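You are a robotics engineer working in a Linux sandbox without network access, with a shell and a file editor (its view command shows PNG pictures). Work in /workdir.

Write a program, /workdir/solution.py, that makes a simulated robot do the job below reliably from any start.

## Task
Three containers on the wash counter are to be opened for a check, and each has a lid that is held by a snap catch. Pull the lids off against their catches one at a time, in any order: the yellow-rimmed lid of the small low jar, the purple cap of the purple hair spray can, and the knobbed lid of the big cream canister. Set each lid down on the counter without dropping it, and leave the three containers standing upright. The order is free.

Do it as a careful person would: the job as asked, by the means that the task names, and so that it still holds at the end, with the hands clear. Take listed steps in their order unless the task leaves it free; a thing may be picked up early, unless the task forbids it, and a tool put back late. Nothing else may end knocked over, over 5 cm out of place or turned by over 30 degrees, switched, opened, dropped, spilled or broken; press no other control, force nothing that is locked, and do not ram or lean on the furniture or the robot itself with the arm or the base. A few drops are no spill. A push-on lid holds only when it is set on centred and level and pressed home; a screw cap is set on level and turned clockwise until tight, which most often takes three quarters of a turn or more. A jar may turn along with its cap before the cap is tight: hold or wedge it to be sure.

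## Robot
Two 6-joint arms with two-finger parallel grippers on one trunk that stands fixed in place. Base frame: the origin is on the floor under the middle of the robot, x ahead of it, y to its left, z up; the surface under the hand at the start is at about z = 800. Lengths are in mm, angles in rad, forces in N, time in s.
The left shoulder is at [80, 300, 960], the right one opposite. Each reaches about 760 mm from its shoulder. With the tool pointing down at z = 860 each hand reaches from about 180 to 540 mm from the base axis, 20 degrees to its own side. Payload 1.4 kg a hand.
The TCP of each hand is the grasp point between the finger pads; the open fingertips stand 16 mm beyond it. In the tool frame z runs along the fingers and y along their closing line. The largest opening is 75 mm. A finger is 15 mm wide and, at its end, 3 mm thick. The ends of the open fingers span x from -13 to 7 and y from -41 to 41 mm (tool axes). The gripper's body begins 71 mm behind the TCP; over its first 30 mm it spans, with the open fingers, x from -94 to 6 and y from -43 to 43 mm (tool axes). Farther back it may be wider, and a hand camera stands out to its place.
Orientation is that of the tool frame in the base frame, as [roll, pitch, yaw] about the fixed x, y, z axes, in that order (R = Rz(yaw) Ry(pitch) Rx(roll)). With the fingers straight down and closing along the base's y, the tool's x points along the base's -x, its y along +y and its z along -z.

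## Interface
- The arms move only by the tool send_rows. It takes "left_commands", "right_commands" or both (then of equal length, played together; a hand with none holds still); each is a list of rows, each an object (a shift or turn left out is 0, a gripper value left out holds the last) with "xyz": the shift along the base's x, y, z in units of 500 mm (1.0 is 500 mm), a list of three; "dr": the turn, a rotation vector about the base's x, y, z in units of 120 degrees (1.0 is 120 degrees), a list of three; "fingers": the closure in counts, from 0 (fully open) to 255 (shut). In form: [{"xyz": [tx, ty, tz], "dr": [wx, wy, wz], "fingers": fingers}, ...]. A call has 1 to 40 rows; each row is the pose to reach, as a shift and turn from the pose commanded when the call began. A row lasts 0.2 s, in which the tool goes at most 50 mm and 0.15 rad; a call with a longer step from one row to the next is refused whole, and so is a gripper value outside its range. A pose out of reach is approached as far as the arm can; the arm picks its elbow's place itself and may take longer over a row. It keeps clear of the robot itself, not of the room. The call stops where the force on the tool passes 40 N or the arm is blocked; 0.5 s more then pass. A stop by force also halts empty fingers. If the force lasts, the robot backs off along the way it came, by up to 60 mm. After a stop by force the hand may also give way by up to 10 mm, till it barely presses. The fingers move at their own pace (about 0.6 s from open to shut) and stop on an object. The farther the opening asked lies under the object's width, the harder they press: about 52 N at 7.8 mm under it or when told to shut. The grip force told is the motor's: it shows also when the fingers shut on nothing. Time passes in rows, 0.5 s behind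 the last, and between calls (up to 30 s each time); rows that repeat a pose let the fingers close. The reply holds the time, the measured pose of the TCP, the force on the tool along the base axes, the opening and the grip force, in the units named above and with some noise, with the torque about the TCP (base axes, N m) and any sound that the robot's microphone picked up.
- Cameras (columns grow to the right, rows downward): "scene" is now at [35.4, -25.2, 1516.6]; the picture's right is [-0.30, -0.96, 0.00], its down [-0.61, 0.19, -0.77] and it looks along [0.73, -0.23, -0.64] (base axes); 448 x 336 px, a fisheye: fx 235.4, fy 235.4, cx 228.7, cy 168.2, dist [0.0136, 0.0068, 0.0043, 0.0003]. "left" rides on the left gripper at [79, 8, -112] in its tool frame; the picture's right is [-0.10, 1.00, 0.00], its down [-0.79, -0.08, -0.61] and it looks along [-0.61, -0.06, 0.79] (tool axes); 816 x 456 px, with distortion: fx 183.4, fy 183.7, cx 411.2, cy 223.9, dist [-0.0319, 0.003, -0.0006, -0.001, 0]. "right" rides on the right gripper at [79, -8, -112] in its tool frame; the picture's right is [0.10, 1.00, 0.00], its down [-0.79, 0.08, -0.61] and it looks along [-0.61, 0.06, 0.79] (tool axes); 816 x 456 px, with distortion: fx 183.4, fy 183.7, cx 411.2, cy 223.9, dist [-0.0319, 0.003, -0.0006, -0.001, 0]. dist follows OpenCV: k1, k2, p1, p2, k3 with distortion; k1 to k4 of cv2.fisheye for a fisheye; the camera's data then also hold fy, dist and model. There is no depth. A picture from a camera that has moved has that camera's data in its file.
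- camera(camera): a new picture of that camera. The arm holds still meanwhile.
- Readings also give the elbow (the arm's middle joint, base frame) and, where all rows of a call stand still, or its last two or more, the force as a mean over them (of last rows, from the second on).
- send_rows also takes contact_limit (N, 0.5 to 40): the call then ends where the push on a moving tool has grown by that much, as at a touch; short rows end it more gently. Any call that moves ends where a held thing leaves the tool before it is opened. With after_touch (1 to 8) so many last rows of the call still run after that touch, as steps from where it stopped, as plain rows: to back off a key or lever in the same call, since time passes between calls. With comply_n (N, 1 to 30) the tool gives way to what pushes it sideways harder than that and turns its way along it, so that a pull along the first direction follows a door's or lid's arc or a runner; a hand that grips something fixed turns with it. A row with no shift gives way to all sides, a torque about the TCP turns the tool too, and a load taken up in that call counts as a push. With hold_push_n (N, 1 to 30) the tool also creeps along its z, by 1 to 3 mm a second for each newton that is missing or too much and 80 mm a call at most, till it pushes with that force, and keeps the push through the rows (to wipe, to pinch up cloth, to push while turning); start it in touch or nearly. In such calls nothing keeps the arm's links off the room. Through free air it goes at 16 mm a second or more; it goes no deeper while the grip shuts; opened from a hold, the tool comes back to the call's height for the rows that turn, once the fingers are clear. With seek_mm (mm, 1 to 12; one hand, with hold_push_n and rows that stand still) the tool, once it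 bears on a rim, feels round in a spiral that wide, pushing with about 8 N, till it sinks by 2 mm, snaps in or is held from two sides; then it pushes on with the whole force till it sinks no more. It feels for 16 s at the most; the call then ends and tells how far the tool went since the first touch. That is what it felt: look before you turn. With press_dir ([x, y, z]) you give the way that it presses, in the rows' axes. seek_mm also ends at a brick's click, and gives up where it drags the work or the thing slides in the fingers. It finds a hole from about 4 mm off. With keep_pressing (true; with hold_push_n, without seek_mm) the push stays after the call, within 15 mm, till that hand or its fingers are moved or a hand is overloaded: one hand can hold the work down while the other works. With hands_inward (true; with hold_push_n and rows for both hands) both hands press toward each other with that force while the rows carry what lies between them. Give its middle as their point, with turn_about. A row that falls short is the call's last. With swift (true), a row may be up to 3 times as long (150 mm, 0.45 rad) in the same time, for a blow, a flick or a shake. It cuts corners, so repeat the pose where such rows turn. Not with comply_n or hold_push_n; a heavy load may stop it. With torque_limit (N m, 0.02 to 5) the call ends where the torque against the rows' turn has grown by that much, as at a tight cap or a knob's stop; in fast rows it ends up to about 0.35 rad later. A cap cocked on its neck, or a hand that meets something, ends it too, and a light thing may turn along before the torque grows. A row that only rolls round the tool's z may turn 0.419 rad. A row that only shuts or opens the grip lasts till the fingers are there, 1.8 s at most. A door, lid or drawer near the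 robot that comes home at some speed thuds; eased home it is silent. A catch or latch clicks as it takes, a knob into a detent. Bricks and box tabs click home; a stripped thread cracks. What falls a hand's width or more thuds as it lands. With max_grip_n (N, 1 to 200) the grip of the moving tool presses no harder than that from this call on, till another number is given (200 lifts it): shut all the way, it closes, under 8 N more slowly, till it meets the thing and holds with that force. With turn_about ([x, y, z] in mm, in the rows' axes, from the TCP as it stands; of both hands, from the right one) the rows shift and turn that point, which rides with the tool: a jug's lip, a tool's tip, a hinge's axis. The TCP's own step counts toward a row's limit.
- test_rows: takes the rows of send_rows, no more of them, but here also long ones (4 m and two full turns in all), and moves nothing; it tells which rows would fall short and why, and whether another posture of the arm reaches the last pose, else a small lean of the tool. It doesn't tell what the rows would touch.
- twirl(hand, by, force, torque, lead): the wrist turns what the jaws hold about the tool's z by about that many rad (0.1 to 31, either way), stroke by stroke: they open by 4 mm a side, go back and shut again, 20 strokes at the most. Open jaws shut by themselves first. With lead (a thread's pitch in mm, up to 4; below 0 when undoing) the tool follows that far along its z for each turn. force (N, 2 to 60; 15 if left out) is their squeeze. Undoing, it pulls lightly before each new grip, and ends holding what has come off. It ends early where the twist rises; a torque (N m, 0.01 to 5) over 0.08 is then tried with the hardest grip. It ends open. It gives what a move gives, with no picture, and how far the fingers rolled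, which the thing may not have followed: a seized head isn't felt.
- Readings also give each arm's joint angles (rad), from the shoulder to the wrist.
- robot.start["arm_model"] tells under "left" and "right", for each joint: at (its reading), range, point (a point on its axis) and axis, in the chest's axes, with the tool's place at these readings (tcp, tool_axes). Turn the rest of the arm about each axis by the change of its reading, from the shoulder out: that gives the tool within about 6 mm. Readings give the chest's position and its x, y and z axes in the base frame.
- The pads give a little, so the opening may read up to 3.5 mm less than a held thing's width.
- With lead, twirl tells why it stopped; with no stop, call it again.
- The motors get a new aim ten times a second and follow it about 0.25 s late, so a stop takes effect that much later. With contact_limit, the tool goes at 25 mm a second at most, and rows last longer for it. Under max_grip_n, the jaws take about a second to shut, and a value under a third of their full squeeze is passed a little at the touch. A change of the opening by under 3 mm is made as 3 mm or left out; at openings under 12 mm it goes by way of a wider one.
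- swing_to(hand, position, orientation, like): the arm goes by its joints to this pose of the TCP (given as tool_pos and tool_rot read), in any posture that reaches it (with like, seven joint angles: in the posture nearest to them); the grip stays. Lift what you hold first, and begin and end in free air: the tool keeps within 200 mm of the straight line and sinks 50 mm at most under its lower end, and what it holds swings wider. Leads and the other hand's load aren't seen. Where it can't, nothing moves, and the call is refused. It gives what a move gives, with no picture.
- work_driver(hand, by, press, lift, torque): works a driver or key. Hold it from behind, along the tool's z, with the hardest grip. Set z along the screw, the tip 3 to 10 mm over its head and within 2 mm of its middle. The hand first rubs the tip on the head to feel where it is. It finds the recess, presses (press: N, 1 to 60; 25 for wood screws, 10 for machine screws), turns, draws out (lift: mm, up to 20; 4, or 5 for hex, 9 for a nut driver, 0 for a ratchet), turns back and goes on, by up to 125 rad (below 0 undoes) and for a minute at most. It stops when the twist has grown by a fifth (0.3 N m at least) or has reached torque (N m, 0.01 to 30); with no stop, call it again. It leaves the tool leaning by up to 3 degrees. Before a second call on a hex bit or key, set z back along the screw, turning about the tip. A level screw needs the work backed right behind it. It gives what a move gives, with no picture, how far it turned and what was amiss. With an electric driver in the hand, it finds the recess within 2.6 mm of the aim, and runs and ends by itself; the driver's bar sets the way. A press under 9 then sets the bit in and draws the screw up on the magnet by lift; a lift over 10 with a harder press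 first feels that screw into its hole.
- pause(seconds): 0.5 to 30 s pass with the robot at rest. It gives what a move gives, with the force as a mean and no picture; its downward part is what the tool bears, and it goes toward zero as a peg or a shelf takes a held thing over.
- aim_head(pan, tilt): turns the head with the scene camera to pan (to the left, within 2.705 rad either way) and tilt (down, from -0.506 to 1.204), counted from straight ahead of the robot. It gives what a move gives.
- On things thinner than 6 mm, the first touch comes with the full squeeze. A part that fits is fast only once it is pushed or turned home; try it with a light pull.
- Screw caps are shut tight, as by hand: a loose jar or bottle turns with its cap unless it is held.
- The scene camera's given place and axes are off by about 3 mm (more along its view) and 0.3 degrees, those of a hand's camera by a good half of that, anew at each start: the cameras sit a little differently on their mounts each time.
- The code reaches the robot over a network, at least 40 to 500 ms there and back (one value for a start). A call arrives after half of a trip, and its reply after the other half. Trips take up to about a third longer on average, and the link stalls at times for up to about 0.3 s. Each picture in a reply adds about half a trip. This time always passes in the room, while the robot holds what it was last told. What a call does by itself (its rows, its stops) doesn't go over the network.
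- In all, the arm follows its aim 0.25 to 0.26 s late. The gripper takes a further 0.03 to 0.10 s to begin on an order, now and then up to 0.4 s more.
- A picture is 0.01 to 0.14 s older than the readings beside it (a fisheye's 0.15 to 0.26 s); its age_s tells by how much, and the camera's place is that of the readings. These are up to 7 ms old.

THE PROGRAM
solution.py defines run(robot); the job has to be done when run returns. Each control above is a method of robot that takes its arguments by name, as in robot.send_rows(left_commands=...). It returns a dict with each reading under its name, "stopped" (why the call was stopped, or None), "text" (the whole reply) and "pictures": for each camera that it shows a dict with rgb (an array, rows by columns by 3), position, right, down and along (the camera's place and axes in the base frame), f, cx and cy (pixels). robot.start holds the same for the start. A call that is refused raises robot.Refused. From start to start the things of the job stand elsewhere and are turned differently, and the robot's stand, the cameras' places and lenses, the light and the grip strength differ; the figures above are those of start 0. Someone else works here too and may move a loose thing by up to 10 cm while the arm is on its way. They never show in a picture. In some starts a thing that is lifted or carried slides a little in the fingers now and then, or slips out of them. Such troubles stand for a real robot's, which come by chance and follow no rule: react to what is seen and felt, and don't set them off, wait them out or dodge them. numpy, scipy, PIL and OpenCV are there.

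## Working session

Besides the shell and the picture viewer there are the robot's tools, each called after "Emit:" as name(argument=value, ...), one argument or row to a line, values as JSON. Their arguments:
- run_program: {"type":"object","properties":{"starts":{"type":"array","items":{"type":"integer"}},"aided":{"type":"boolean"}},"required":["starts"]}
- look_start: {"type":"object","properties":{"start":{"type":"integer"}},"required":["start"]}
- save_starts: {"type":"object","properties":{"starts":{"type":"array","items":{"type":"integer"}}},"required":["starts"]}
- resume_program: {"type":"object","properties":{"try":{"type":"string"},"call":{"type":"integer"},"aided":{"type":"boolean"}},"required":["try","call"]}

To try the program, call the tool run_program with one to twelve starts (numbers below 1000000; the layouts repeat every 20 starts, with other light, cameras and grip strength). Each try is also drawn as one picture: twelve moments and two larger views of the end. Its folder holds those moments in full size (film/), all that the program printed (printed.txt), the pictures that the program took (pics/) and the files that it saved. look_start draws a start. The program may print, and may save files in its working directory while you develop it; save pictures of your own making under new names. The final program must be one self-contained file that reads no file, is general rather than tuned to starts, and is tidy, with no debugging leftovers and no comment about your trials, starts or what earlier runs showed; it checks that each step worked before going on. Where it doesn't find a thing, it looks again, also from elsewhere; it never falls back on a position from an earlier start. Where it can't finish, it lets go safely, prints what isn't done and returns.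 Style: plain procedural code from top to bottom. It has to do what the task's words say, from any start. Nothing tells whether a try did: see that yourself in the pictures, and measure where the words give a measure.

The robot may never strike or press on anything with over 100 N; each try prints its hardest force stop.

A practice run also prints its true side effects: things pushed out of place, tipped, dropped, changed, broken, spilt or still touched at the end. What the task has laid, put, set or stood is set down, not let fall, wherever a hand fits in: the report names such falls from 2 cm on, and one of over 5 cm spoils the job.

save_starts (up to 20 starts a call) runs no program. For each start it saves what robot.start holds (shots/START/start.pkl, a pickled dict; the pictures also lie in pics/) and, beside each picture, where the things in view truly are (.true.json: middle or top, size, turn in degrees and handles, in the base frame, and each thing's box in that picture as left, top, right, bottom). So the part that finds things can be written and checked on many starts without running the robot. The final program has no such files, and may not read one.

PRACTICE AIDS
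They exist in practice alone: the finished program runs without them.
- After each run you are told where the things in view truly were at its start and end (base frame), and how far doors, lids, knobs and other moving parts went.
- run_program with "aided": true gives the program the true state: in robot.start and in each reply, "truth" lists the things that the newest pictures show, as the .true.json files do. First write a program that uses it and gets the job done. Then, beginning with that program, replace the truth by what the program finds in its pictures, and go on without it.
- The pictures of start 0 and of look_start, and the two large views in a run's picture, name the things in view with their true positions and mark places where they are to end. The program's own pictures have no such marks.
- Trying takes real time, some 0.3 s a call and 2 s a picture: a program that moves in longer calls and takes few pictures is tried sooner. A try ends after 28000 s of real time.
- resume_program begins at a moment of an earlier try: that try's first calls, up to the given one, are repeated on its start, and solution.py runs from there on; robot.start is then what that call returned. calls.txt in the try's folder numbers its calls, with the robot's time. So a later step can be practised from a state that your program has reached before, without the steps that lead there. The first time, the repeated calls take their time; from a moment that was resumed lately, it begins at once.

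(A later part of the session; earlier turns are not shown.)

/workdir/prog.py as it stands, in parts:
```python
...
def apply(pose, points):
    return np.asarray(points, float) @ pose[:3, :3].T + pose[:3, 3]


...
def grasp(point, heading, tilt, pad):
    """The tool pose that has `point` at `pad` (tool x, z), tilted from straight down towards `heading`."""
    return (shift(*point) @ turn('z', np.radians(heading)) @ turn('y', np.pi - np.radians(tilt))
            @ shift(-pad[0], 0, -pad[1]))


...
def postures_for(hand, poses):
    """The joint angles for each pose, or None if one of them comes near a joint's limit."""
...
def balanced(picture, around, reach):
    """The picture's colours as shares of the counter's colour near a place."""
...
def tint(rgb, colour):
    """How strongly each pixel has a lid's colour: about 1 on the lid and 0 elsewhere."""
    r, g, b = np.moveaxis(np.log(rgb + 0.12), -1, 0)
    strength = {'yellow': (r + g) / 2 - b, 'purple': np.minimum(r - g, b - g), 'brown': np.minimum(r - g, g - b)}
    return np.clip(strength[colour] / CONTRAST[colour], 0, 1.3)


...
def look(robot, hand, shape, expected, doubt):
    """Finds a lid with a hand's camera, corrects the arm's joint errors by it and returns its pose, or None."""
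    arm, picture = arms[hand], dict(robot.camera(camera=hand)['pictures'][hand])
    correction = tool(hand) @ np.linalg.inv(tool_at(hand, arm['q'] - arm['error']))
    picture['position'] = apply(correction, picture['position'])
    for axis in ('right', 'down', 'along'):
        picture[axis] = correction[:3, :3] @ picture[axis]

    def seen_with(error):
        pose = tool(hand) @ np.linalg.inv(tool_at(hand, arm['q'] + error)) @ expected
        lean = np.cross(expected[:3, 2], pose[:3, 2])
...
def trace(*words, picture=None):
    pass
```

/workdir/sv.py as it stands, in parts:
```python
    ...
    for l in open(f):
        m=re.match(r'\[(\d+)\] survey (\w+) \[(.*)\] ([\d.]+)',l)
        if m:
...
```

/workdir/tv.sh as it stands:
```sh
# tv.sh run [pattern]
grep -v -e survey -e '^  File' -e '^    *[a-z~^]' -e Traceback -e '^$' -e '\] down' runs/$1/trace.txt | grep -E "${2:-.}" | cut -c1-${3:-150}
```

Emit:
run_program(
  starts=[1003,5000,5001,5002,5003,5004,5005,5006,5007,5008,5009,5010],
)

```text
start 1003: the program ran to its end; ended at 609 s after 389 calls; force stops 0; side effects: none; picture: runs/027_start1003/film.png
truly, at the start (base frame, mm): body butter jar middle [450.0, 0.0, 825.0], turned -90.0 degrees; hair spray can middle [470.0, 256.0, 877.0], turned 45.0 degrees; canister middle [557.0, -142.0, 869.0], turned -91.0 degrees; lid middle [470.0, 256.0, 944.0], turned 45.0 degrees; lid middle [554.0, -140.0, 945.0], turned -91.0 degrees; top right vanity drawer middle [550.0, -454.0, 678.0], slid to 0.0 (shut 0.0, open 465.0); lid middle [450.0, 0.0, 848.0], turned -90.0 degrees; top left vanity drawer middle [550.0, 460.0, 678.0], slid to 0.0 (shut 0.0, open 465.0); second right vanity drawer middle [550.0, -454.0, 547.0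], slid to 0.0 (shut 0.0, open 465.0); cleaning cloth middle [785.0, -382.0, 815.0], its own corners [[728.0, -374.0, 822.0], [812.0, -396.0, 834.0], [846.0, -313.0, 804.0], [765.0, -307.0, 813.0]], 41% lying open; towel middle [697.0, -15.0, 841.0], its own corners [[591.0, 167.0, 806.0], [584.0, -192.0, 814.0], [806.0, -195.0, 834.0], [806.0, 170.0, 832.0]], 45% lying open; second left vanity drawer middle [550.0, 460.0, 547.0], slid to 0.0 (shut 0.0, open 465.0)
truly, at the end (base frame, mm): body butter jar middle [456.0, -9.0, 825.0], turned -85.0 degrees; hair spray can middle [471.0, 255.0, 877.0], turned 45.0 degrees; canister middle [557.0, -142.0, 869.0], turned -91.0 degrees; lid middle [390.0, 110.0, 805.0], turned -48.0 degrees; lid middle [554.0, -140.0, 945.0], turned -91.0 degrees; top left vanity drawer middle [550.0, 460.0, 678.0], slid to 0.0 (shut 0.0, open 465.0); top right vanity drawer middle [550.0, -454.0, 678.0], slid to 0.0 (shut 0.0, open 465.0); lid middle [374.0, 0.0, 821.0], turned -24.0 degrees
truly, parts that move: top right vanity drawer slides from 0 (shut) to 465 (open) mm: 0 at the start, 0 to 0 on the way, 0 at the end; top left vanity drawer slides from 0 (shut) to 465 (open) mm: 0 at the start, 0 to 0 on the way, 0 at the end; second right vanity drawer slides from 0 (shut) to 465 (open) mm: 0 at the start, 0 to 0 on the way, 0 at the end; second left vanity drawer slides from 0 (shut) to 465 (open) mm: 0 at the start, 0 to 0 on the way, 0 at the end
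Working on the can: the can has been moved
Working on the can: the can has been moved
Working on the can: the can has been moved
Working on the canister: the canister has been moved
Working on the canister: the canister has been moved
Working on the canister: the canister has been moved
Working on the canister: the canister has been moved
Working on the can: the lid of the can is nowhere to be seen
Working on the can: the lid of the can is nowhere to be seen
Working on the can: the lid of the can is nowhere to be seen
Working on the can: the lid of the can is nowhere to be seen
Working on the canister: the canister has been moved
Working on the canister: the canister has been moved
Working on the canister: the canister has been moved
Working on the canister: the canister has been moved
The lid of the jar is off and lies on the counter.
Not confirmed: the lid of the can was laid down, but was not seen there afterwards.
Not done: the canister is still closed.

start 5000: the program ran to its end; ended at 293 s after 151 calls; force stops 0; side effects: none; picture: runs/027_start5000/film.png
truly, at the start (base frame, mm): body butter jar middle [450.0, -50.0, 825.0], turned -90.0 degrees; hair spray can middle [477.0, 119.0, 877.0], turned -12.0 degrees; canister middle [557.0, -192.0, 869.0], turned -91.0 degrees; lid middle [554.0, -190.0, 945.0], turned -91.0 degrees; lid middle [477.0, 119.0, 944.0], turned -12.0 degrees; lid middle [450.0, -50.0, 848.0], turned -90.0 degrees; top left vanity drawer middle [550.0, 410.0, 678.0], slid to 0.0 (shut 0.0, open 465.0); top right vanity drawer middle [550.0, -504.0, 678.0], slid to 0.0 (shut 0.0, open 465.0); towel middle [697.0, -65.0, 841.0], its own corners [[591.0, 117.0, 806.0], [584.0, -242.0, 814.0],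 [806.0, -245.0, 834.0], [806.0, 120.0, 832.0]], 45% lying open; second left vanity drawer middle [550.0, 410.0, 547.0], slid to 0.0 (shut 0.0, open 465.0); hairbrush middle [676.0, 563.0, 820.0], turned -42.0 degrees; cleaning cloth middle [785.0, -432.0, 815.0], its own corners [[728.0, -424.0, 822.0], [812.0, -446.0, 834.0], [846.0, -363.0, 804.0], [765.0, -357.0, 813.0]], 41% lying open; second right vanity drawer middle [550.0, -504.0, 547.0], slid to 0.0 (shut 0.0, open 465.0)
truly, at the end (base frame, mm): body butter jar middle [460.0, -49.0, 825.0], turned -91.0 degrees; hair spray can middle [479.0, 117.0, 877.0], turned -12.0 degrees; canister middle [556.0, -192.0, 869.0], turned -91.0 degrees; lid middle [427.0, -224.0, 822.0], turned -87.0 degrees; lid middle [520.0, 361.0, 805.0], turned -66.0 degrees; lid middle [414.0, 40.0, 821.0], turned -57.0 degrees; top left vanity drawer middle [550.0, 410.0, 678.0], slid to 0.0 (shut 0.0, open 465.0); top right vanity drawer middle [550.0, -504.0, 678.0], slid to 0.0 (shut 0.0, open 465.0)
truly, parts that move: top left vanity drawer slides from 0 (shut) to 465 (open) mm: 0 at the start, 0 to 0 on the way, 0 at the end; top right vanity drawer slides from 0 (shut) to 465 (open) mm: 0 at the start, 0 to 0 on the way, 0 at the end; second left vanity drawer slides from 0 (shut) to 465 (open) mm: 0 at the start, 0 to 0 on the way, 0 at the end; second right vanity drawer slides from 0 (shut) to 465 (open) mm: 0 at the start, 0 to 0 on the way, 0 at the end; third left vanity drawer slides from 0 (shut) to 465 (open) mm: 0 at the start, 0 to 0 on the way, 0 at the end; pop-up plug slides from 0 (shut) to 11 (open) mm: -0 at the start, -0 to -0 on the way, -0 at the end
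The lid of the jar is off and lies on the counter.
The lid of the can is off and lies on the counter.
The lid of the canister is off and lies on the counter.

start 5001: the program ran to its end; ended at 244 s after 150 calls; force stops 0; side effects: none; picture: runs/027_start5001/film.png
truly, at the start (base frame, mm): body butter jar middle [550.0, -150.0, 825.0], turned -90.0 degrees; hair spray can middle [601.0, 91.0, 877.0], turned 62.0 degrees; canister middle [657.0, -292.0, 869.0], turned -91.0 degrees; lid middle [550.0, -150.0, 848.0], turned -90.0 degrees; lid middle [654.0, -290.0, 945.0], turned -91.0 degrees; lid middle [601.0, 91.0, 944.0], turned 62.0 degrees; top left vanity drawer middle [650.0, 310.0, 678.0], slid to 0.0 (shut 0.0, open 465.0); second left vanity drawer middle [650.0, 310.0, 547.0], slid to 0.0 (shut 0.0, open 465.0); hairbrush middle [776.0, 463.0, 820.0], turned -42.0 degrees; towel middle [797.0, -165.0, 841.0], its own corners [[691.0, 17.0, 806.0], [684.0, -342.0, 814.0], [906.0, -345.0, 834.0], [906.0, 20.0, 832.0]], 45% lying open; top right vanity drawer middle [650.0, -604.0, 678.0], slid to 0.0 (shut 0.0, open 465.0)
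truly, at the end (base frame, mm): body butter jar middle [559.0, -158.0, 825.0], turned -93.0 degrees; hair spray can middle [601.0, 90.0, 877.0], turned 62.0 degrees; canister middle [657.0, -292.0, 870.0], turned -91.0 degrees; lid middle [499.0, -243.0, 805.0], turned -112.0 degrees; lid middle [599.0, -438.0, 822.0], turned -106.0 degrees
truly, parts that move: top left vanity drawer slides from 0 (shut) to 465 (open) mm: 0 at the start, 0 to 0 on the way, 0 at the end; second left vanity drawer slides from 0 (shut) to 465 (open) mm: 0 at the start, 0 to 0 on the way, 0 at the end; top right vanity drawer slides from 0 (shut) to 465 (open) mm: 0 at the start, 0 to 0 on the way, 0 at the end; pop-up plug slides from 0 (shut) to 11 (open) mm: -0 at the start, -0 to -0 on the way, -0 at the end; second right vanity drawer slides from 0 (shut) to 465 (open) mm: 0 at the start, 0 to 0 on the way, 0 at the end
The lid of the jar is off and lies on the counter.
The lid of the can is off and lies on the counter.
The lid of the canister is off and lies on the counter.

start 5002: the program ran to its end; ended at 251 s after 133 calls; force stops 0; side effects: none; picture: runs/027_start5002/film.png
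truly, at the start (base frame, mm): body butter jar middle [400.0, -100.0, 825.0], turned -90.0 degrees; hair spray can middle [483.0, 157.0, 877.0], turned -46.0 degrees; canister middle [507.0, -242.0, 869.0], turned -91.0 degrees; lid middle [483.0, 157.0, 944.0], turned -46.0 degrees; lid middle [504.0, -240.0, 945.0], turned -91.0 degrees; lid middle [400.0, -100.0, 848.0], turned -90.0 degrees; top left vanity drawer middle [500.0, 360.0, 678.0], slid to 0.0 (shut 0.0, open 465.0); hairbrush middle [626.0, 513.0, 820.0], turned -42.0 degrees; second left vanity drawer middle [500.0, 360.0, 547.0], slid to 0.0 (shut 0.0, open 465.0); top right vanity drawer middle [500.0, -554.0, 678.0], slid to 0.0 (shut 0.0, open 465.0); towel middle [647.0, -115.0, 841.0], its own corners [[541.0, 67.0, 806.0], [534.0, -292.0, 814.0], [756.0, -295.0, 834.0], [756.0, 70.0, 832.0]], 45% lying open
truly, at the end (base frame, mm): body butter jar middle [406.0, -91.0, 825.0], turned -83.0 degrees; hair spray can middle [484.0, 160.0, 877.0], turned -46.0 degrees; canister middle [507.0, -242.0, 870.0], turned -91.0 degrees; lid middle [444.0, -357.0, 822.0], turned -109.0 degrees; lid middle [465.0, 255.0, 821.0], turned 28.0 degrees; top left vanity drawer middle [500.0, 360.0, 678.0], slid to 0.0 (shut 0.0, open 465.0); top right vanity drawer middle [500.0, -554.0, 678.0], slid to 0.0 (shut 0.0, open 465.0); hairbrush middle [626.0, 513.0, 820.0], turned -42.0 degrees; lid middle [347.0, 21.0, 805.0], turned -111.0 degrees
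truly, parts that move: top left vanity drawer slides from 0 (shut) to 465 (open) mm: 0 at the start, 0 to 0 on the way, 0 at the end; second left vanity drawer slides from 0 (shut) to 465 (open) mm: 0 at the start, 0 to 0 on the way, 0 at the end; top right vanity drawer slides from 0 (shut) to 465 (open) mm: 0 at the start, 0 to 0 on the way, 0 at the end; pop-up plug slides from 0 (shut) to 11 (open) mm: -0 at the start, -0 to -0 on the way, -0 at the end; third left vanity drawer slides from 0 (shut) to 465 (open) mm: 0 at the start, 0 to 0 on the way, 0 at the end; second right vanity drawer slides from 0 (shut) to 465 (open) mm: 0 at the start, 0 to 0 on the way, 0 at the end
The lid of the jar is off and lies on the counter.
The lid of the can is off and lies on the counter.
The lid of the canister is off and lies on the counter.

start 5003: the program ran to its end; ended at 228 s after 136 calls; force stops 0; side effects: none; picture: runs/027_start5003/film.png
truly, at the start (base frame, mm): body butter jar middle [450.0, 0.0, 825.0], turned -90.0 degrees; hair spray can middle [470.0, 256.0, 877.0], turned 45.0 degrees; canister middle [557.0, -142.0, 869.0], turned -91.0 degrees; lid middle [470.0, 256.0, 944.0], turned 45.0 degrees; lid middle [554.0, -140.0, 945.0], turned -91.0 degrees; top right vanity drawer middle [550.0, -454.0, 678.0], slid to 0.0 (shut 0.0, open 465.0); lid middle [450.0, 0.0, 848.0], turned -90.0 degrees; top left vanity drawer middle [550.0, 460.0, 678.0], slid to 0.0 (shut 0.0, open 465.0); second right vanity drawer middle [550.0, -454.0, 547.0], slid to 0.0 (shut 0.0, open 465.0); cleaning cloth middle [785.0, -382.0, 815.0], its own corners [[728.0, -374.0, 822.0], [812.0, -396.0, 834.0], [846.0, -313.0, 804.0],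 [765.0, -307.0, 813.0]], 41% lying open; towel middle [697.0, -15.0, 841.0], its own corners [[591.0, 167.0, 806.0], [584.0, -192.0, 814.0], [806.0, -195.0, 834.0], [806.0, 170.0, 832.0]], 45% lying open; second left vanity drawer middle [550.0, 460.0, 547.0], slid to 0.0 (shut 0.0, open 465.0)
truly, at the end (base frame, mm): body butter jar middle [451.0, 3.0, 825.0], turned -92.0 degrees; hair spray can middle [464.0, 253.0, 877.0], turned 45.0 degrees; canister middle [556.0, -141.0, 870.0], turned -91.0 degrees; lid middle [402.0, 294.0, 821.0], turned 87.0 degrees; lid middle [422.0, -167.0, 822.0], turned -90.0 degrees; lid middle [405.0, 104.0, 805.0], turned -51.0 degrees; top left vanity drawer middle [550.0, 460.0, 678.0], slid to 0.0 (shut 0.0, open 465.0); top right vanity drawer middle [550.0, -454.0, 678.0], slid to 0.0 (shut 0.0, open 465.0)
truly, parts that move: top right vanity drawer slides from 0 (shut) to 465 (open) mm: 0 at the start, 0 to 0 on the way, 0 at the end; top left vanity drawer slides from 0 (shut) to 465 (open) mm: 0 at the start, 0 to 0 on the way, 0 at the end; second right vanity drawer slides from 0 (shut) to 465 (open) mm: 0 at the start, 0 to 0 on the way, 0 at the end; second left vanity drawer slides from 0 (shut) to 465 (open) mm: 0 at the start, 0 to 0 on the way, 0 at the end; pop-up plug slides from 0 (shut) to 11 (open) mm: -0 at the start, -0 to -0 on the way, -0 at the end
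The lid of the jar is off and lies on the counter.
The lid of the can is off and lies on the counter.
The lid of the canister is off and lies on the counter.

start 5004: the program ran to its end; ended at 261 s after 162 calls; force stops 0; side effects: none; picture: runs/027_start5004/film.png
truly, at the start (base frame, mm): body butter jar middle [400.0, -100.0, 825.0], turned -90.0 degrees; hair spray can middle [425.0, 20.0, 877.0], turned -71.0 degrees; canister middle [507.0, -242.0, 869.0], turned -91.0 degrees; lid middle [504.0, -240.0, 945.0], turned -91.0 degrees; lid middle [400.0, -100.0, 848.0], turned -90.0 degrees; top left vanity drawer middle [500.0, 360.0, 678.0], slid to 0.0 (shut 0.0, open 465.0); lid middle [425.0, 20.0, 944.0], turned -71.0 degrees; hairbrush middle [626.0, 513.0, 820.0], turned -42.0 degrees; second left vanity drawer middle [500.0, 360.0, 547.0], slid to 0.0 (shut 0.0, open 465.0); top right vanity drawer middle [500.0, -554.0, 678.0], slid to 0.0 (shut 0.0, open 465.0); towel middle [647.0, -115.0, 841.0], its own corners [[541.0, 67.0, 806.0], [534.0, -292.0, 814.0], [756.0, -295.0, 834.0], [756.0, 70.0, 832.0]], 45% lying open
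truly, at the end (base frame, mm): body butter jar middle [404.0, -87.0, 825.0], turned -88.0 degrees; hair spray can middle [425.0, 19.0, 877.0], turned -70.0 degrees; canister middle [507.0, -242.0, 869.0], turned -91.0 degrees; lid middle [365.0, -224.0, 822.0], turned -85.0 degrees; lid middle [455.0, 291.0, 805.0], turned -71.0 degrees; top left vanity drawer middle [500.0, 360.0, 678.0], slid to 0.0 (shut 0.0, open 465.0); hairbrush middle [626.0, 513.0, 820.0], turned -42.0 degrees; lid middle [324.0, -14.0, 821.0], turned -124.0 degrees; top right vanity drawer middle [500.0, -554.0, 678.0], slid to 0.0 (shut 0.0, open 465.0)
truly, parts that move: top left vanity drawer slides from 0 (shut) to 465 (open) mm: 0 at the start, 0 to 0 on the way, 0 at the end; second left vanity drawer slides from 0 (shut) to 465 (open) mm: 0 at the start, 0 to 0 on the way, 0 at the end; top right vanity drawer slides from 0 (shut) to 465 (open) mm: 0 at the start, 0 to 0 on the way, 0 at the end; third left vanity drawer slides from 0 (shut) to 465 (open) mm: 0 at the start, 0 to 0 on the way, 0 at the end; pop-up plug slides from 0 (shut) to 11 (open) mm: -0 at the start, -0 to -0 on the way, -0 at the end
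Working on the canister: the right arm did not arrive
The lid of the jar is off and lies on the counter.
The lid of the can is off and lies on the counter.
The lid of the canister is off and lies on the counter.

start 5005: the program ran to its end; ended at 253 s after 149 calls; force stops 0; side effects: none; picture: runs/027_start5005/film.png
truly, at the start (base frame, mm): body butter jar middle [450.0, 50.0, 825.0], turned -90.0 degrees; hair spray can middle [496.0, 202.0, 877.0], turned 69.0 degrees; canister middle [557.0, -92.0, 869.0], turned -91.0 degrees; lid middle [496.0, 202.0, 944.0], turned 69.0 degrees; lid middle [450.0, 50.0, 848.0], turned -90.0 degrees; lid middle [554.0, -90.0, 945.0], turned -91.0 degrees; top right vanity drawer middle [550.0, -404.0, 678.0], slid to 0.0 (shut 0.0, open 465.0); top left vanity drawer middle [550.0, 510.0, 678.0], slid to 0.0 (shut 0.0, open 465.0); second right vanity drawer middle [550.0, -404.0, 547.0], slid to 0.0 (shut 0.0, open 465.0); cleaning cloth middle [785.0, -332.0, 815.0], its own corners [[728.0, -324.0, 822.0], [812.0, -346.0, 834.0], [846.0, -263.0, 804.0], [765.0, -257.0, 813.0]], 41% lying open; towel middle [697.0, 35.0, 841.0], its own corners [[591.0, 217.0, 806.0], [584.0, -142.0, 814.0], [806.0, -145.0, 834.0], [806.0, 220.0, 832.0]], 45% lying open; second left vanity drawer middle [550.0, 510.0, 547.0], slid to 0.0 (shut 0.0, open 465.0)
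truly, at the end (base frame, mm): body butter jar middle [451.0, 60.0, 825.0], turned -93.0 degrees; hair spray can middle [495.0, 203.0, 877.0], turned 69.0 degrees; canister middle [558.0, -92.0, 870.0], turned -91.0 degrees; lid middle [439.0, -198.0, 822.0], turned -96.0 degrees; lid middle [506.0, 470.0, 805.0], turned -65.0 degrees; lid middle [364.0, 45.0, 821.0], turned 17.0 degrees; top right vanity drawer middle [550.0, -404.0, 678.0], slid to 0.0 (shut 0.0, open 465.0); top left vanity drawer middle [550.0, 510.0, 678.0], slid to 0.0 (shut 0.0, open 465.0)
truly, parts that move: top right vanity drawer slides from 0 (shut) to 465 (open) mm: 0 at the start, 0 to 0 on the way, 0 at the end; top left vanity drawer slides from 0 (shut) to 465 (open) mm: 0 at the start, 0 to 0 on the way, 0 at the end; second right vanity drawer slides from 0 (shut) to 465 (open) mm: 0 at the start, 0 to 0 on the way, 0 at the end; second left vanity drawer slides from 0 (shut) to 465 (open) mm: 0 at the start, 0 to 0 on the way, 0 at the end; third left vanity drawer slides from 0 (shut) to 465 (open) mm: 0 at the start, 0 to 0 on the way, 0 at the end; pop-up plug slides from 0 (shut) to 11 (open) mm: -0 at the start, -0 to -0 on the way, -0 at the end
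The lid of the jar is off and lies on the counter.
The lid of the can is off and lies on the counter.
The lid of the canister is off and lies on the counter.

start 5006: the program ran to its end; ended at 240 s after 143 calls; force stops 0; side effects: none; picture: runs/027_start5006/film.png
truly, at the start (base frame, mm): body butter jar middle [500.0, -100.0, 825.0], turned -90.0 degrees; hair spray can middle [580.0, 184.0, 877.0], turned 6.0 degrees; canister middle [607.0, -242.0, 869.0], turned -91.0 degrees; lid middle [604.0, -240.0, 945.0], turned -91.0 degrees; lid middle [580.0, 184.0, 944.0], turned 6.0 degrees; lid middle [500.0, -100.0, 848.0], turned -90.0 degrees; top left vanity drawer middle [600.0, 360.0, 678.0], slid to 0.0 (shut 0.0, open 465.0); top right vanity drawer middle [600.0, -554.0, 678.0], slid to 0.0 (shut 0.0, open 465.0); towel middle [747.0, -115.0, 841.0], its own corners [[641.0, 67.0, 806.0], [634.0, -292.0, 814.0], [856.0, -295.0, 834.0], [856.0, 70.0, 832.0]], 45% lying open; second left vanity drawer middle [600.0, 360.0, 547.0], slid to 0.0 (shut 0.0, open 465.0); hairbrush middle [726.0, 513.0, 820.0], turned -42.0 degrees
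truly, at the end (base frame, mm): body butter jar middle [501.0, -97.0, 825.0], turned -92.0 degrees; hair spray can middle [578.0, 183.0, 877.0], turned 6.0 degrees; canister middle [606.0, -242.0, 870.0], turned -91.0 degrees; lid middle [474.0, -255.0, 822.0], turned -94.0 degrees; lid middle [497.0, 229.0, 821.0], turned 98.0 degrees
truly, parts that move: top left vanity drawer slides from 0 (shut) to 465 (open) mm: 0 at the start, 0 to 0 on the way, 0 at the end; top right vanity drawer slides from 0 (shut) to 465 (open) mm: 0 at the start, 0 to 0 on the way, 0 at the end; second left vanity drawer slides from 0 (shut) to 465 (open) mm: 0 at the start, 0 to 0 on the way, 0 at the end; pop-up plug slides from 0 (shut) to 11 (open) mm: -0 at the start, -0 to -0 on the way, -0 at the end; second right vanity drawer slides from 0 (shut) to 465 (open) mm: 0 at the start, 0 to 0 on the way, 0 at the end
The lid of the jar is off and lies on the counter.
The lid of the can is off and lies on the counter.
The lid of the canister is off and lies on the counter.

start 5007: the program ran to its end; ended at 246 s after 158 calls; force stops 0; side effects: none; picture: runs/027_start5007/film.png
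truly, at the start (base frame, mm): body butter jar middle [550.0, -100.0, 825.0], turned -90.0 degrees; hair spray can middle [604.0, 76.0, 877.0], turned -127.0 degrees; canister middle [657.0, -242.0, 869.0], turned -91.0 degrees; lid middle [550.0, -100.0, 848.0], turned -90.0 degrees; lid middle [654.0, -240.0, 945.0], turned -91.0 degrees; lid middle [604.0, 76.0, 944.0], turned -127.0 degrees; top left vanity drawer middle [650.0, 360.0, 678.0], slid to 0.0 (shut 0.0, open 465.0); top right vanity drawer middle [650.0, -554.0, 678.0], slid to 0.0 (shut 0.0, open 465.0); second left vanity drawer middle [650.0, 360.0, 547.0], slid to 0.0 (shut 0.0, open 465.0); hairbrush middle [776.0, 513.0, 820.0], turned -42.0 degrees; towel middle [797.0, -115.0, 841.0], its own corners [[691.0, 67.0, 806.0], [684.0, -292.0, 814.0], [906.0, -295.0, 834.0], [906.0, 70.0, 832.0]], 45% lying open
truly, at the end (base frame, mm): body butter jar middle [561.0, -110.0, 825.0], turned -97.0 degrees; hair spray can middle [606.0, 74.0, 877.0], turned -127.0 degrees; canister middle [658.0, -242.0, 869.0], turned -91.0 degrees; lid middle [492.0, -194.0, 805.0], turned -109.0 degrees; lid middle [600.0, -384.0, 822.0], turned -109.0 degrees; lid middle [484.0, -51.0, 821.0], turned 143.0 degrees
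truly, parts that move: top left vanity drawer slides from 0 (shut) to 465 (open) mm: 0 at the start, 0 to 0 on the way, 0 at the end; top right vanity drawer slides from 0 (shut) to 465 (open) mm: 0 at the start, 0 to 0 on the way, 0 at the end; second left vanity drawer slides from 0 (shut) to 465 (open) mm: 0 at the start, 0 to 0 on the way, 0 at the end; pop-up plug slides from 0 (shut) to 11 (open) mm: -0 at the start, -0 to -0 on the way, -0 at the end; second right vanity drawer slides from 0 (shut) to 465 (open) mm: 0 at the start, 0 to 0 on the way, 0 at the end
The lid of the jar is off and lies on the counter.
The lid of the can is off and lies on the counter.
The lid of the canister is off and lies on the counter.

start 5008: the program ran to its end; ended at 256 s after 145 calls; force stops 0; side effects: none; picture: runs/027_start5008/film.png
truly, at the start (base frame, mm): body butter jar middle [450.0, -50.0, 825.0], turned -90.0 degrees; hair spray can middle [520.0, 67.0, 877.0], turned 150.0 degrees; canister middle [557.0, -192.0, 869.0], turned -91.0 degrees; lid middle [554.0, -190.0, 945.0], turned -91.0 degrees; lid middle [450.0, -50.0, 848.0], turned -90.0 degrees; lid middle [520.0, 67.0, 944.0], turned 150.0 degrees; top left vanity drawer middle [550.0, 410.0, 678.0], slid to 0.0 (shut 0.0, open 465.0); top right vanity drawer middle [550.0, -504.0, 678.0], slid to 0.0 (shut 0.0, open 465.0); towel middle [697.0, -65.0, 841.0], its own corners [[591.0, 117.0, 806.0], [584.0, -242.0, 814.0], [806.0, -245.0, 834.0], [806.0, 120.0, 832.0]], 45% lying open; second left vanity drawer middle [550.0, 410.0, 547.0], slid to 0.0 (shut 0.0, open 465.0); hairbrush middle [676.0, 563.0, 820.0], turned -42.0 degrees; cleaning cloth middle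 [785.0, -432.0, 815.0], its own corners [[728.0, -424.0, 822.0], [812.0, -446.0, 834.0], [846.0, -363.0, 804.0], [765.0, -357.0, 813.0]], 41% lying open; second right vanity drawer middle [550.0, -504.0, 547.0], slid to 0.0 (shut 0.0, open 465.0)
truly, at the end (base frame, mm): body butter jar middle [450.0, -55.0, 825.0], turned -90.0 degrees; hair spray can middle [518.0, 68.0, 877.0], turned 149.0 degrees; canister middle [557.0, -192.0, 869.0], turned -91.0 degrees; lid middle [426.0, -290.0, 822.0], turned -98.0 degrees; lid middle [391.0, -148.0, 805.0], turned -106.0 degrees; lid middle [409.0, 41.0, 821.0], turned 75.0 degrees; top left vanity drawer middle [550.0, 410.0, 678.0], slid to 0.0 (shut 0.0, open 465.0); top right vanity drawer middle [550.0, -504.0, 678.0], slid to 0.0 (shut 0.0, open 465.0)
truly, parts that move: top left vanity drawer slides from 0 (shut) to 465 (open) mm: 0 at the start, 0 to 0 on the way, 0 at the end; top right vanity drawer slides from 0 (shut) to 465 (open) mm: 0 at the start, 0 to 0 on the way, 0 at the end; second left vanity drawer slides from 0 (shut) to 465 (open) mm: 0 at the start, 0 to 0 on the way, 0 at the end; second right vanity drawer slides from 0 (shut) to 465 (open) mm: 0 at the start, 0 to 0 on the way, 0 at the end; pop-up plug slides from 0 (shut) to 11 (open) mm: -0 at the start, -0 to -0 on the way, -0 at the end
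The lid of the jar is off and lies on the counter.
The lid of the can is off and lies on the counter.
The lid of the canister is off and lies on the counter.

start 5009: the program ran to its end; ended at 204 s after 121 calls; force stops 0; side effects: none; picture: runs/027_start5009/film.png
truly, at the start (base frame, mm): body butter jar middle [400.0, 0.0, 825.0], turned -90.0 degrees; hair spray can middle [460.0, 251.0, 877.0], turned 117.0 degrees; canister middle [507.0, -142.0, 869.0], turned -91.0 degrees; lid middle [460.0, 251.0, 944.0], turned 117.0 degrees; lid middle [504.0, -140.0, 945.0], turned -91.0 degrees; top right vanity drawer middle [500.0, -454.0, 678.0], slid to 0.0 (shut 0.0, open 465.0); lid middle [400.0, 0.0, 848.0], turned -90.0 degrees; top left vanity drawer middle [500.0, 460.0, 678.0], slid to 0.0 (shut 0.0, open 465.0); cleaning cloth middle [735.0, -382.0, 815.0], its own corners [[678.0, -374.0, 822.0], [762.0, -396.0, 834.0], [796.0, -313.0, 804.0], [715.0, -307.0, 813.0]], 41% lying open; towel middle [647.0, -15.0, 841.0], its own corners [[541.0, 167.0, 806.0], [534.0, -192.0, 814.0], [756.0, -195.0, 834.0], [756.0, 170.0, 832.0]], 45% lying open; second right vanity drawer middle [500.0, -454.0, 547.0], slid to 0.0 (shut 0.0, open 465.0); second left vanity drawer middle [500.0, 460.0, 547.0], slid to 0.0 (shut 0.0, open 465.0)
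truly, at the end (base frame, mm): body butter jar middle [400.0, 3.0, 825.0], turned -89.0 degrees; hair spray can middle [463.0, 251.0, 877.0], turned 117.0 degrees; canister middle [506.0, -141.0, 870.0], turned -91.0 degrees; lid middle [455.0, 342.0, 821.0], turned 163.0 degrees; lid middle [366.0, -124.0, 822.0], turned -81.0 degrees; lid middle [342.0, 101.0, 805.0], turned -114.0 degrees; top left vanity drawer middle [500.0, 460.0, 678.0], slid to 0.0 (shut 0.0, open 465.0); top right vanity drawer middle [500.0, -454.0, 678.0], slid to 0.0 (shut 0.0, open 465.0)
truly, parts that move: top right vanity drawer slides from 0 (shut) to 465 (open) mm: 0 at the start, 0 to 0 on the way, 0 at the end; top left vanity drawer slides from 0 (shut) to 465 (open) mm: 0 at the start, 0 to 0 on the way, 0 at the end; second right vanity drawer slides from 0 (shut) to 465 (open) mm: 0 at the start, 0 to 0 on the way, 0 at the end; second left vanity drawer slides from 0 (shut) to 465 (open) mm: 0 at the start, 0 to 0 on the way, 0 at the end; third left vanity drawer slides from 0 (shut) to 465 (open) mm: 0 at the start, 0 to 0 on the way, 0 at the end; pop-up plug slides from 0 (shut) to 11 (open) mm: -0 at the start, -0 to -0 on the way, -0 at the end
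The lid of the jar is off and lies on the counter.
The lid of the can is off and lies on the counter.
The lid of the canister is off and lies on the counter.

start 5010: the program ran to its end; ended at 268 s after 145 calls; force stops 0; side effects: none; picture: runs/027_start5010/film.png
truly, at the start (base frame, mm): body butter jar middle [450.0, -50.0, 825.0], turned -90.0 degrees; hair spray can middle [512.0, 97.0, 877.0], turned -45.0 degrees; canister middle [557.0, -192.0, 869.0], turned -91.0 degrees; lid middle [554.0, -190.0, 945.0], turned -91.0 degrees; lid middle [512.0, 97.0, 944.0], turned -45.0 degrees; lid middle [450.0, -50.0, 848.0], turned -90.0 degrees; top left vanity drawer middle [550.0, 410.0, 678.0], slid to 0.0 (shut 0.0, open 465.0); top right vanity drawer middle [550.0, -504.0, 678.0], slid to 0.0 (shut 0.0, open 465.0); towel middle [697.0, -65.0, 841.0], its own corners [[591.0, 117.0, 806.0], [584.0, -242.0, 814.0], [806.0, -245.0, 834.0], [806.0, 120.0, 832.0]], 45% lying open; second left vanity drawer middle [550.0, 410.0, 547.0], slid to 0.0 (shut 0.0, open 465.0); hairbrush middle [676.0, 563.0, 820.0], turned -42.0 degrees; cleaning cloth middle [785.0, -432.0, 815.0], its own corners [[728.0, -424.0, 822.0], [812.0, -446.0, 834.0], [846.0, -363.0, 804.0], [765.0, -357.0, 813.0]], 41% lying open; second right vanity drawer middle [550.0, -504.0, 547.0], slid to 0.0 (shut 0.0, open 465.0)
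truly, at the end (base frame, mm): body butter jar middle [464.0, -47.0, 825.0], turned -88.0 degrees; hair spray can middle [513.0, 94.0, 877.0], turned -46.0 degrees; canister middle [556.0, -192.0, 870.0], turned -91.0 degrees; lid middle [404.0, 324.0, 805.0], turned -63.0 degrees; lid middle [426.0, -216.0, 822.0], turned -87.0 degrees; lid middle [398.0, 47.0, 821.0], turned -103.0 degrees; top left vanity drawer middle [550.0, 410.0, 678.0], slid to 0.0 (shut 0.0, open 465.0); top right vanity drawer middle [550.0, -504.0, 678.0], slid to 0.0 (shut 0.0, open 465.0)
truly, parts that move: top left vanity drawer slides from 0 (shut) to 465 (open) mm: 0 at the start, 0 to 0 on the way, 0 at the end; top right vanity drawer slides from 0 (shut) to 465 (open) mm: 0 at the start, 0 to 0 on the way, 0 at the end; second left vanity drawer slides from 0 (shut) to 465 (open) mm: 0 at the start, 0 to 0 on the way, 0 at the end; second right vanity drawer slides from 0 (shut) to 465 (open) mm: 0 at the start, 0 to 0 on the way, 0 at the end; third left vanity drawer slides from 0 (shut) to 465 (open) mm: 0 at the start, 0 to 0 on the way, 0 at the end; pop-up plug slides from 0 (shut) to 11 (open) mm: -0 at the start, -0 to -0 on the way, -0 at the end
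The lid of the jar is off and lies on the counter.
The lid of the can is off and lies on the counter.
The lid of the canister is off and lies on the counter.
```

```bash
cd /workdir; grep -E "survey (can|canister|jar)|lid |moved" runs/027_start1003/trace.txt | cut -c1-110 | awk 'NR<=200' | grep -v None | sed -n '1,200p' | awk '{$1="";print}' | sort | uniq -c | sort -k1nr | head -40; echo; grep -h route runs/027_start5*/trace.txt | awk '{print $3}' | sort -n | tr '\n' ' '; echo; ./tv.sh 027_start5004 | grep -B6 -A6 SETBACK
```

```text
      8  SETBACK the canister has been moved
      4  SETBACK the lid of the can is nowhere to be seen
      3  SETBACK the can has been moved
      3  moved canister 2
      3  moved canister 42
      2  moved can 15
      2  moved can 16
      2  moved canister 43
      2  survey canister [ 556.4 -132.8] 0.82
      2  survey canister [ 564.8 -174.4] 0.59
      1  lid can left 30 [376. -12.] 0.24 [365. -15.]
      1  lid can left 30 [376. -12.] 0.25 [365. -15.]
      1  lid can left 30 [378. -12.] 0.23 [365. -15.]
      1  lid can left 30 [378. -12.] 0.25 [365. -15.]
      1  lid can right 30 [366. -4.] 0.05 [365. -15.]
      1  lid can right 30 [368. -3.] 0.06 [365. -15.]
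      1  lid can right 30 [368. -4.] 0.06 [365. -15.]
      1  lid can right 30 [368. -4.] 0.08 [365. -15.]
      1  lid jar right 5 [386. 103.] 0.69 [390. 105.]
      1  moved canister 40
      1  moved canister 41
      1  moved canister 44
      1  survey can [448. 230.5] 0.18
      1  survey can [461. 244.7] 0.27
      1  survey can [468.8 262.4] 0.56
      1  survey can [468.8 262.4] 0.57
      1  survey can [469. 263.] 0.57
      1  survey can [469. 263.] 0.58
      1  survey can [469.6 263.2] 0.56
      1  survey can [474.7 248.7] 0.35
      1  survey can [474.7 248.7] 0.37
      1  survey can [475. 248.] 0.36
      1  survey can [475. 248.] 0.37
      1  survey canister [ 556. -132.] 0.7
      1  survey canister [ 556. -132.] 0.72
      1  survey canister [ 556. -133.] 0.8
      1  survey canister [ 556.4 -132.8] 0.73
      1  survey canister [ 556.4 -132.8] 0.77
      1  survey canister [ 556.4 -132.8] 0.8
      1  survey canister [ 556.4 -132.8] 0.81

0 0 0 0 0 0 0 0 0 0 0 0 0 2 2 2 3 3 3 3 3 3 3 4 4 4 8 8 8 8 8 8 8 10 11 15 15 15 15 16 18 19 19 20 20 20 22 22 24 25 25 25 28 28 29 30 30 30 30 36 40 40 40 43 43 69 69 74 75 101 118 118 
   # 144 234.6 send_rows ['heard: pop']
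[144] pull 2 rise 2.7 
[145] off 56.4 
[146] spot [ 365. -225.] 
[146] route 8 2 
   # 147 241.7 send_rows ["right hand out of reach, approached as far as the arm can: row 18 (row 18: the arm would meet the robot's body; short by 23
[147] SETBACK the right arm did not arrive 
[148] spot [ 365. -225.] 
[149] above 
[157] landed 
[162] edge 270.0 
[162] lid canister 0 39 [ 364. -228.] 0.8 [ 365. -225.] 
```

```bash
cd /workdir; cat > t2.py <<'E'
import pickle,numpy as np,prog
np.set_printoptions(precision=1,suppress=True,linewidth=170)
L=pickle.load(open('runs/027_start5004/log.pkl','rb'))
n,kw,r=L[147]
print([l for l in r['text'].split('\n') if 'reach' in l])
for i in (146,147,148,149):
    r=L[i][2]
    if 'right_tool_pos' in r: print(i,r['right_tool_pos'],np.degrees(r['right_joint angles']),r['right_elbow'], len(L[i][1].get('right_commands',[])))
E
python t2.py; grep -l "out of reach" runs/02[0-9]_*/trace.txt; grep -h "out of reach" runs/02[0-9]_*/trace.txt | cut -c1-220
```

```text
["right hand out of reach, approached as far as the arm can: row 18 (row 18: the arm would meet the robot's body; short by 23.0 mm and 0.0 rad)"]
147 [270.8, -227.1, 956.0] [ 23.9 -42.8   0.  144.7  35.6  98.    5.8] [-86.0, -364.3, 1154.0] 27
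149 [356.5, -227.7, 885.4] [ 14.7 -14.8   0.  148.4   2.9  91.7  -0.4] [14.1, -311.9, 1215.2] 7
runs/020_start209/trace.txt
runs/020_start212/trace.txt
runs/027_start5004/trace.txt
   # 98 170.9 send_rows ["left hand out of reach, approached as far as the arm can: row 4 (row 4: the arm would meet the robot's body; short by 6.0 mm and 0.0 rad)"]
   # 95 161.0 send_rows ["right hand out of reach, approached as far as the arm can: row 5 (row 5: the arm would meet the robot's body; short by 7.0 mm and 0.0 rad)"]
   # 147 241.7 send_rows ["right hand out of reach, approached as far as the arm can: row 18 (row 18: the arm would meet the robot's body; short by 23.0 mm and 0.0 rad)"]
```

```bash
cd /workdir; cat > t3.py <<'E'
import pickle,numpy as np,prog,cv2
from prog import *
np.set_printoptions(precision=1,suppress=True,linewidth=170)
L=pickle.load(open('runs/027_start1003/log.pkl','rb'))
import re
idx=[int(re.match(r'\[(\d+)\]',l).group(1)) for l in open('runs/027_start1003/trace.txt') if 'lid can left' in l or 'lid can right' in l][:2]
ims=[]
for i in idx:
    while L[i][0]!='camera': i-=1
    p=list(L[i][2]['pictures'].values())[0]
    rgb=balanced(p,(520,0),250);c=tint(rgb,'purple')
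    ims.append(np.hstack([p['rgb'],np.repeat((np.clip(c,0,1)*255).astype(np.uint8)[...,None],3,2)]))
cv2.imwrite('a.png',np.vstack(ims)[...,::-1])
E
python t3.py
```

```text
(no output)
```

View /workdir/a.png

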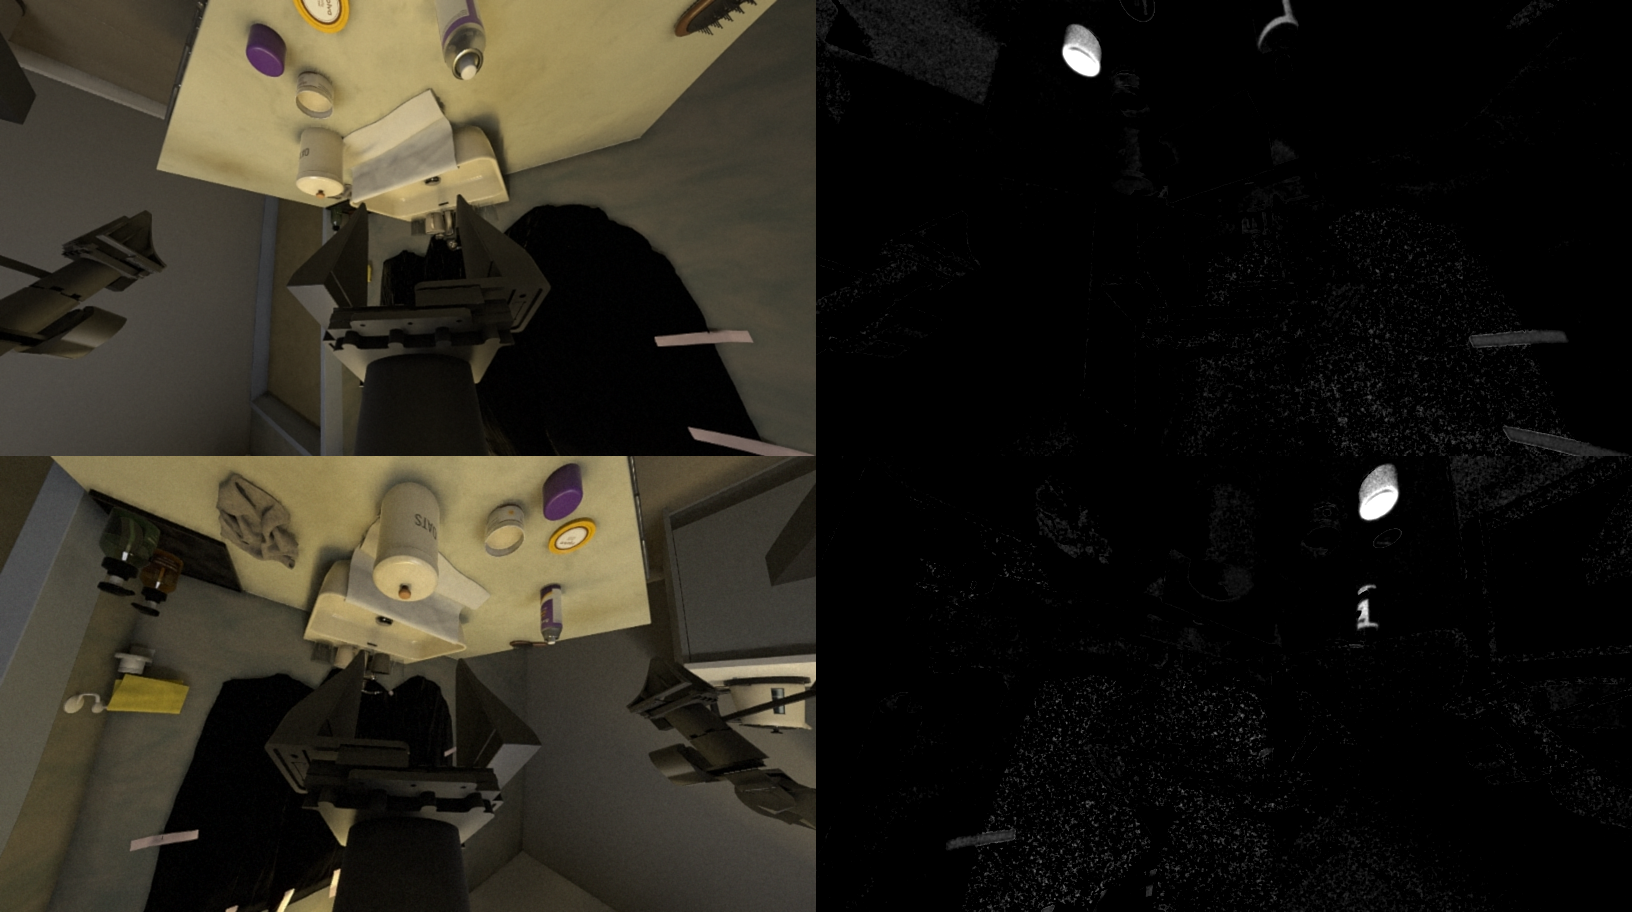

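```bash
cd /workdir; cat > t4.py <<'E'
from prog import *
np.set_printoptions(precision=1,suppress=True,linewidth=170)
for p in [(330,220,1030),(360,200,1030),(330,250,1050),(380,200,1050),(300,220,1030)]:
  for tilt in (10,15,20,25,30):
    for hd in (-20,-35):
        T=grasp(p,hd,tilt,(0,0));q=postures_for('left',[T])
        if q: print(p,tilt,hd,np.degrees(q[0]),apply(T,(79,8,-112)))
E
python t4.py
```

```text
(330, 220, 1030) 10 -20 [-16.7   3.6  88.6  77.9  -0.6   3.3] [ 241.4  260.8 1126.6]
(330, 220, 1030) 10 -35 [-17.4   3.5  88.6  78.4  -3.   17.3] [ 254.9  282.3 1126.6]
(330, 220, 1030) 15 -20 [-16.5  -1.1  93.5  72.6  -0.9   3.4] [ 233.8  263.5 1117.7]
(330, 220, 1030) 15 -35 [-16.5  -0.9  93.3  73.4  -4.7  17.9] [ 248.3  286.9 1117.7]
(330, 220, 1030) 20 -20 [-16.3  -5.8  98.5  67.3  -1.3   3.5] [ 227.   266.  1108.2]
(330, 220, 1030) 20 -35 [-15.5  -5.3  98.   68.4  -6.6  18.4] [ 242.4  291.1 1108.2]
(330, 220, 1030) 25 -20 [-16.1 -10.4 103.4  62.   -1.7   3.5] [ 221.   268.2 1098.1]
(330, 220, 1030) 25 -35 [-14.3  -9.7 102.7  63.4  -8.6  18.9] [ 237.2  294.8 1098.1]
(330, 220, 1030) 30 -20 [-15.8 -15.  108.4  56.7  -2.1   3.6] [ 215.8  270.1 1087.5]
(330, 220, 1030) 30 -35 [-13.1 -13.9 107.4  58.4 -10.7  19.2] [ 232.7  297.9 1087.5]
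(360, 200, 1030) 10 -20 [-18.5  11.4  79.7  79.   -0.3   1.5] [ 271.4  240.8 1126.6]
(360, 200, 1030) 10 -35 [-19.2  11.3  79.7  79.4  -2.7  15.6] [ 284.9  262.3 1126.6]
(360, 200, 1030) 15 -20 [-18.4   6.5  85.5  73.   -0.4   1.5] [ 263.8  243.5 1117.7]
(360, 200, 1030) 15 -35 [-18.4   6.7  85.3  73.6  -4.2  16. ] [ 278.3  266.9 1117.7]
(360, 200, 1030) 20 -20 [-18.4   1.7  91.3  67.   -0.6   1.5] [ 257.   246.  1108.2]
(360, 200, 1030) 20 -35 [-17.6   2.1  90.8  68.   -5.9  16.4] [ 272.4  271.1 1108.2]
(360, 200, 1030) 25 -20 [-18.3  -3.   97.   61.   -0.7   1.6] [ 251.   248.2 1098.1]
(360, 200, 1030) 25 -35 [-16.7  -2.4  96.3  62.3  -7.6  16.7] [ 267.2  274.8 1098.1]
(360, 200, 1030) 30 -20 [-18.2  -7.6 102.5  55.1  -0.9   1.6] [ 245.8  250.1 1087.5]
(360, 200, 1030) 30 -35 [-15.8  -6.8 101.6  56.5  -9.5  16.8] [ 262.7  277.9 1087.5]
(330, 250, 1050) 15 -20 [-10.5  -1.5  89.2  77.5  -2.5   9.2] [ 233.8  293.5 1137.7]
(330, 250, 1050) 15 -35 [-10.5  -1.2  88.8  78.7  -6.2  23.8] [ 248.3  316.9 1137.7]
(330, 250, 1050) 20 -20 [-9.9 -6.1 94.1 72.3 -3.4  9.5] [ 227.   296.  1128.2]
(330, 250, 1050) 20 -35 [-9.1 -5.4 93.3 74.  -8.6 24.5] [ 242.4  321.1 1128.2]
(330, 250, 1050) 25 -20 [ -9.3 -10.7  99.   67.1  -4.5   9.7] [ 221.   298.2 1118.1]
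(330, 250, 1050) 25 -35 [ -7.6  -9.6  97.8  69.3 -11.2  25.2] [ 237.2  324.8 1118.1]
(330, 250, 1050) 30 -20 [ -8.7 -15.3 103.9  61.9  -5.6   9.9] [ 215.8  300.1 1107.5]
(330, 250, 1050) 30 -35 [ -5.9 -13.7 102.3  64.6 -14.1  25.7] [ 232.7  327.9 1107.5]
(380, 200, 1050) 15 -20 [-17.4  12.   74.3  78.7  -0.7   2.6] [ 283.8  243.5 1137.7]
(380, 200, 1050) 15 -35 [-17.3  12.3  74.   79.4  -4.5  17.1] [ 298.3  266.9 1137.7]
(380, 200, 1050) 20 -20 [-17.2   7.   80.9  72.1  -0.9   2.6] [ 277.   246.  1128.2]
(380, 200, 1050) 20 -35 [-16.5   7.4  80.3  73.2  -6.2  17.4] [ 292.4  271.1 1128.2]
(380, 200, 1050) 25 -20 [-17.1   2.1  87.3  65.7  -1.2   2.6] [ 271.   248.2 1118.1]
(380, 200, 1050) 25 -35 [-15.6   2.8  86.4  67.1  -8.1  17.7] [ 287.2  274.8 1118.1]
(380, 200, 1050) 30 -20 [-16.9  -2.7  93.5  59.2  -1.5   2.6] [ 265.8  250.1 1107.5]
(380, 200, 1050) 30 -35 [-14.7  -1.7  92.4  61.  -10.   17.8] [ 282.7  277.9 1107.5]
(300, 220, 1030) 10 -20 [-18.5  -2.7  94.8  77.8  -0.3   1.5] [ 211.4  260.8 1126.6]
(300, 220, 1030) 10 -35 [-19.3  -2.7  94.8  78.2  -2.7  15.4] [ 224.9  282.3 1126.6]
(300, 220, 1030) 15 -20 [-18.4  -7.3  99.2  73.1  -0.4   1.5] [ 203.8  263.5 1117.7]
(300, 220, 1030) 15 -35 [-18.4  -7.1  99.   73.7  -4.2  16. ] [ 218.3  286.9 1117.7]
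(300, 220, 1030) 20 -20 [-18.3 -11.9 103.6  68.3  -0.6   1.6] [ 197.   266.  1108.2]
(300, 220, 1030) 20 -35 [-17.4 -11.5 103.2  69.2  -5.9  16.6] [ 212.4  291.1 1108.2]
(300, 220, 1030) 25 -20 [-18.2 -16.5 108.   63.5  -0.8   1.6] [ 191.   268.2 1098.1]
(300, 220, 1030) 25 -35 [-16.2 -15.9 107.5  64.6  -7.8  17.1] [ 207.2  294.8 1098.1]
(300, 220, 1030) 30 -20 [-18.1 -21.1 112.5  58.6  -1.    1.6] [ 185.8  270.1 1087.5]
(300, 220, 1030) 30 -35 [-15.  -20.3 111.8  60.   -9.9  17.5] [ 202.7  297.9 1087.5]
```

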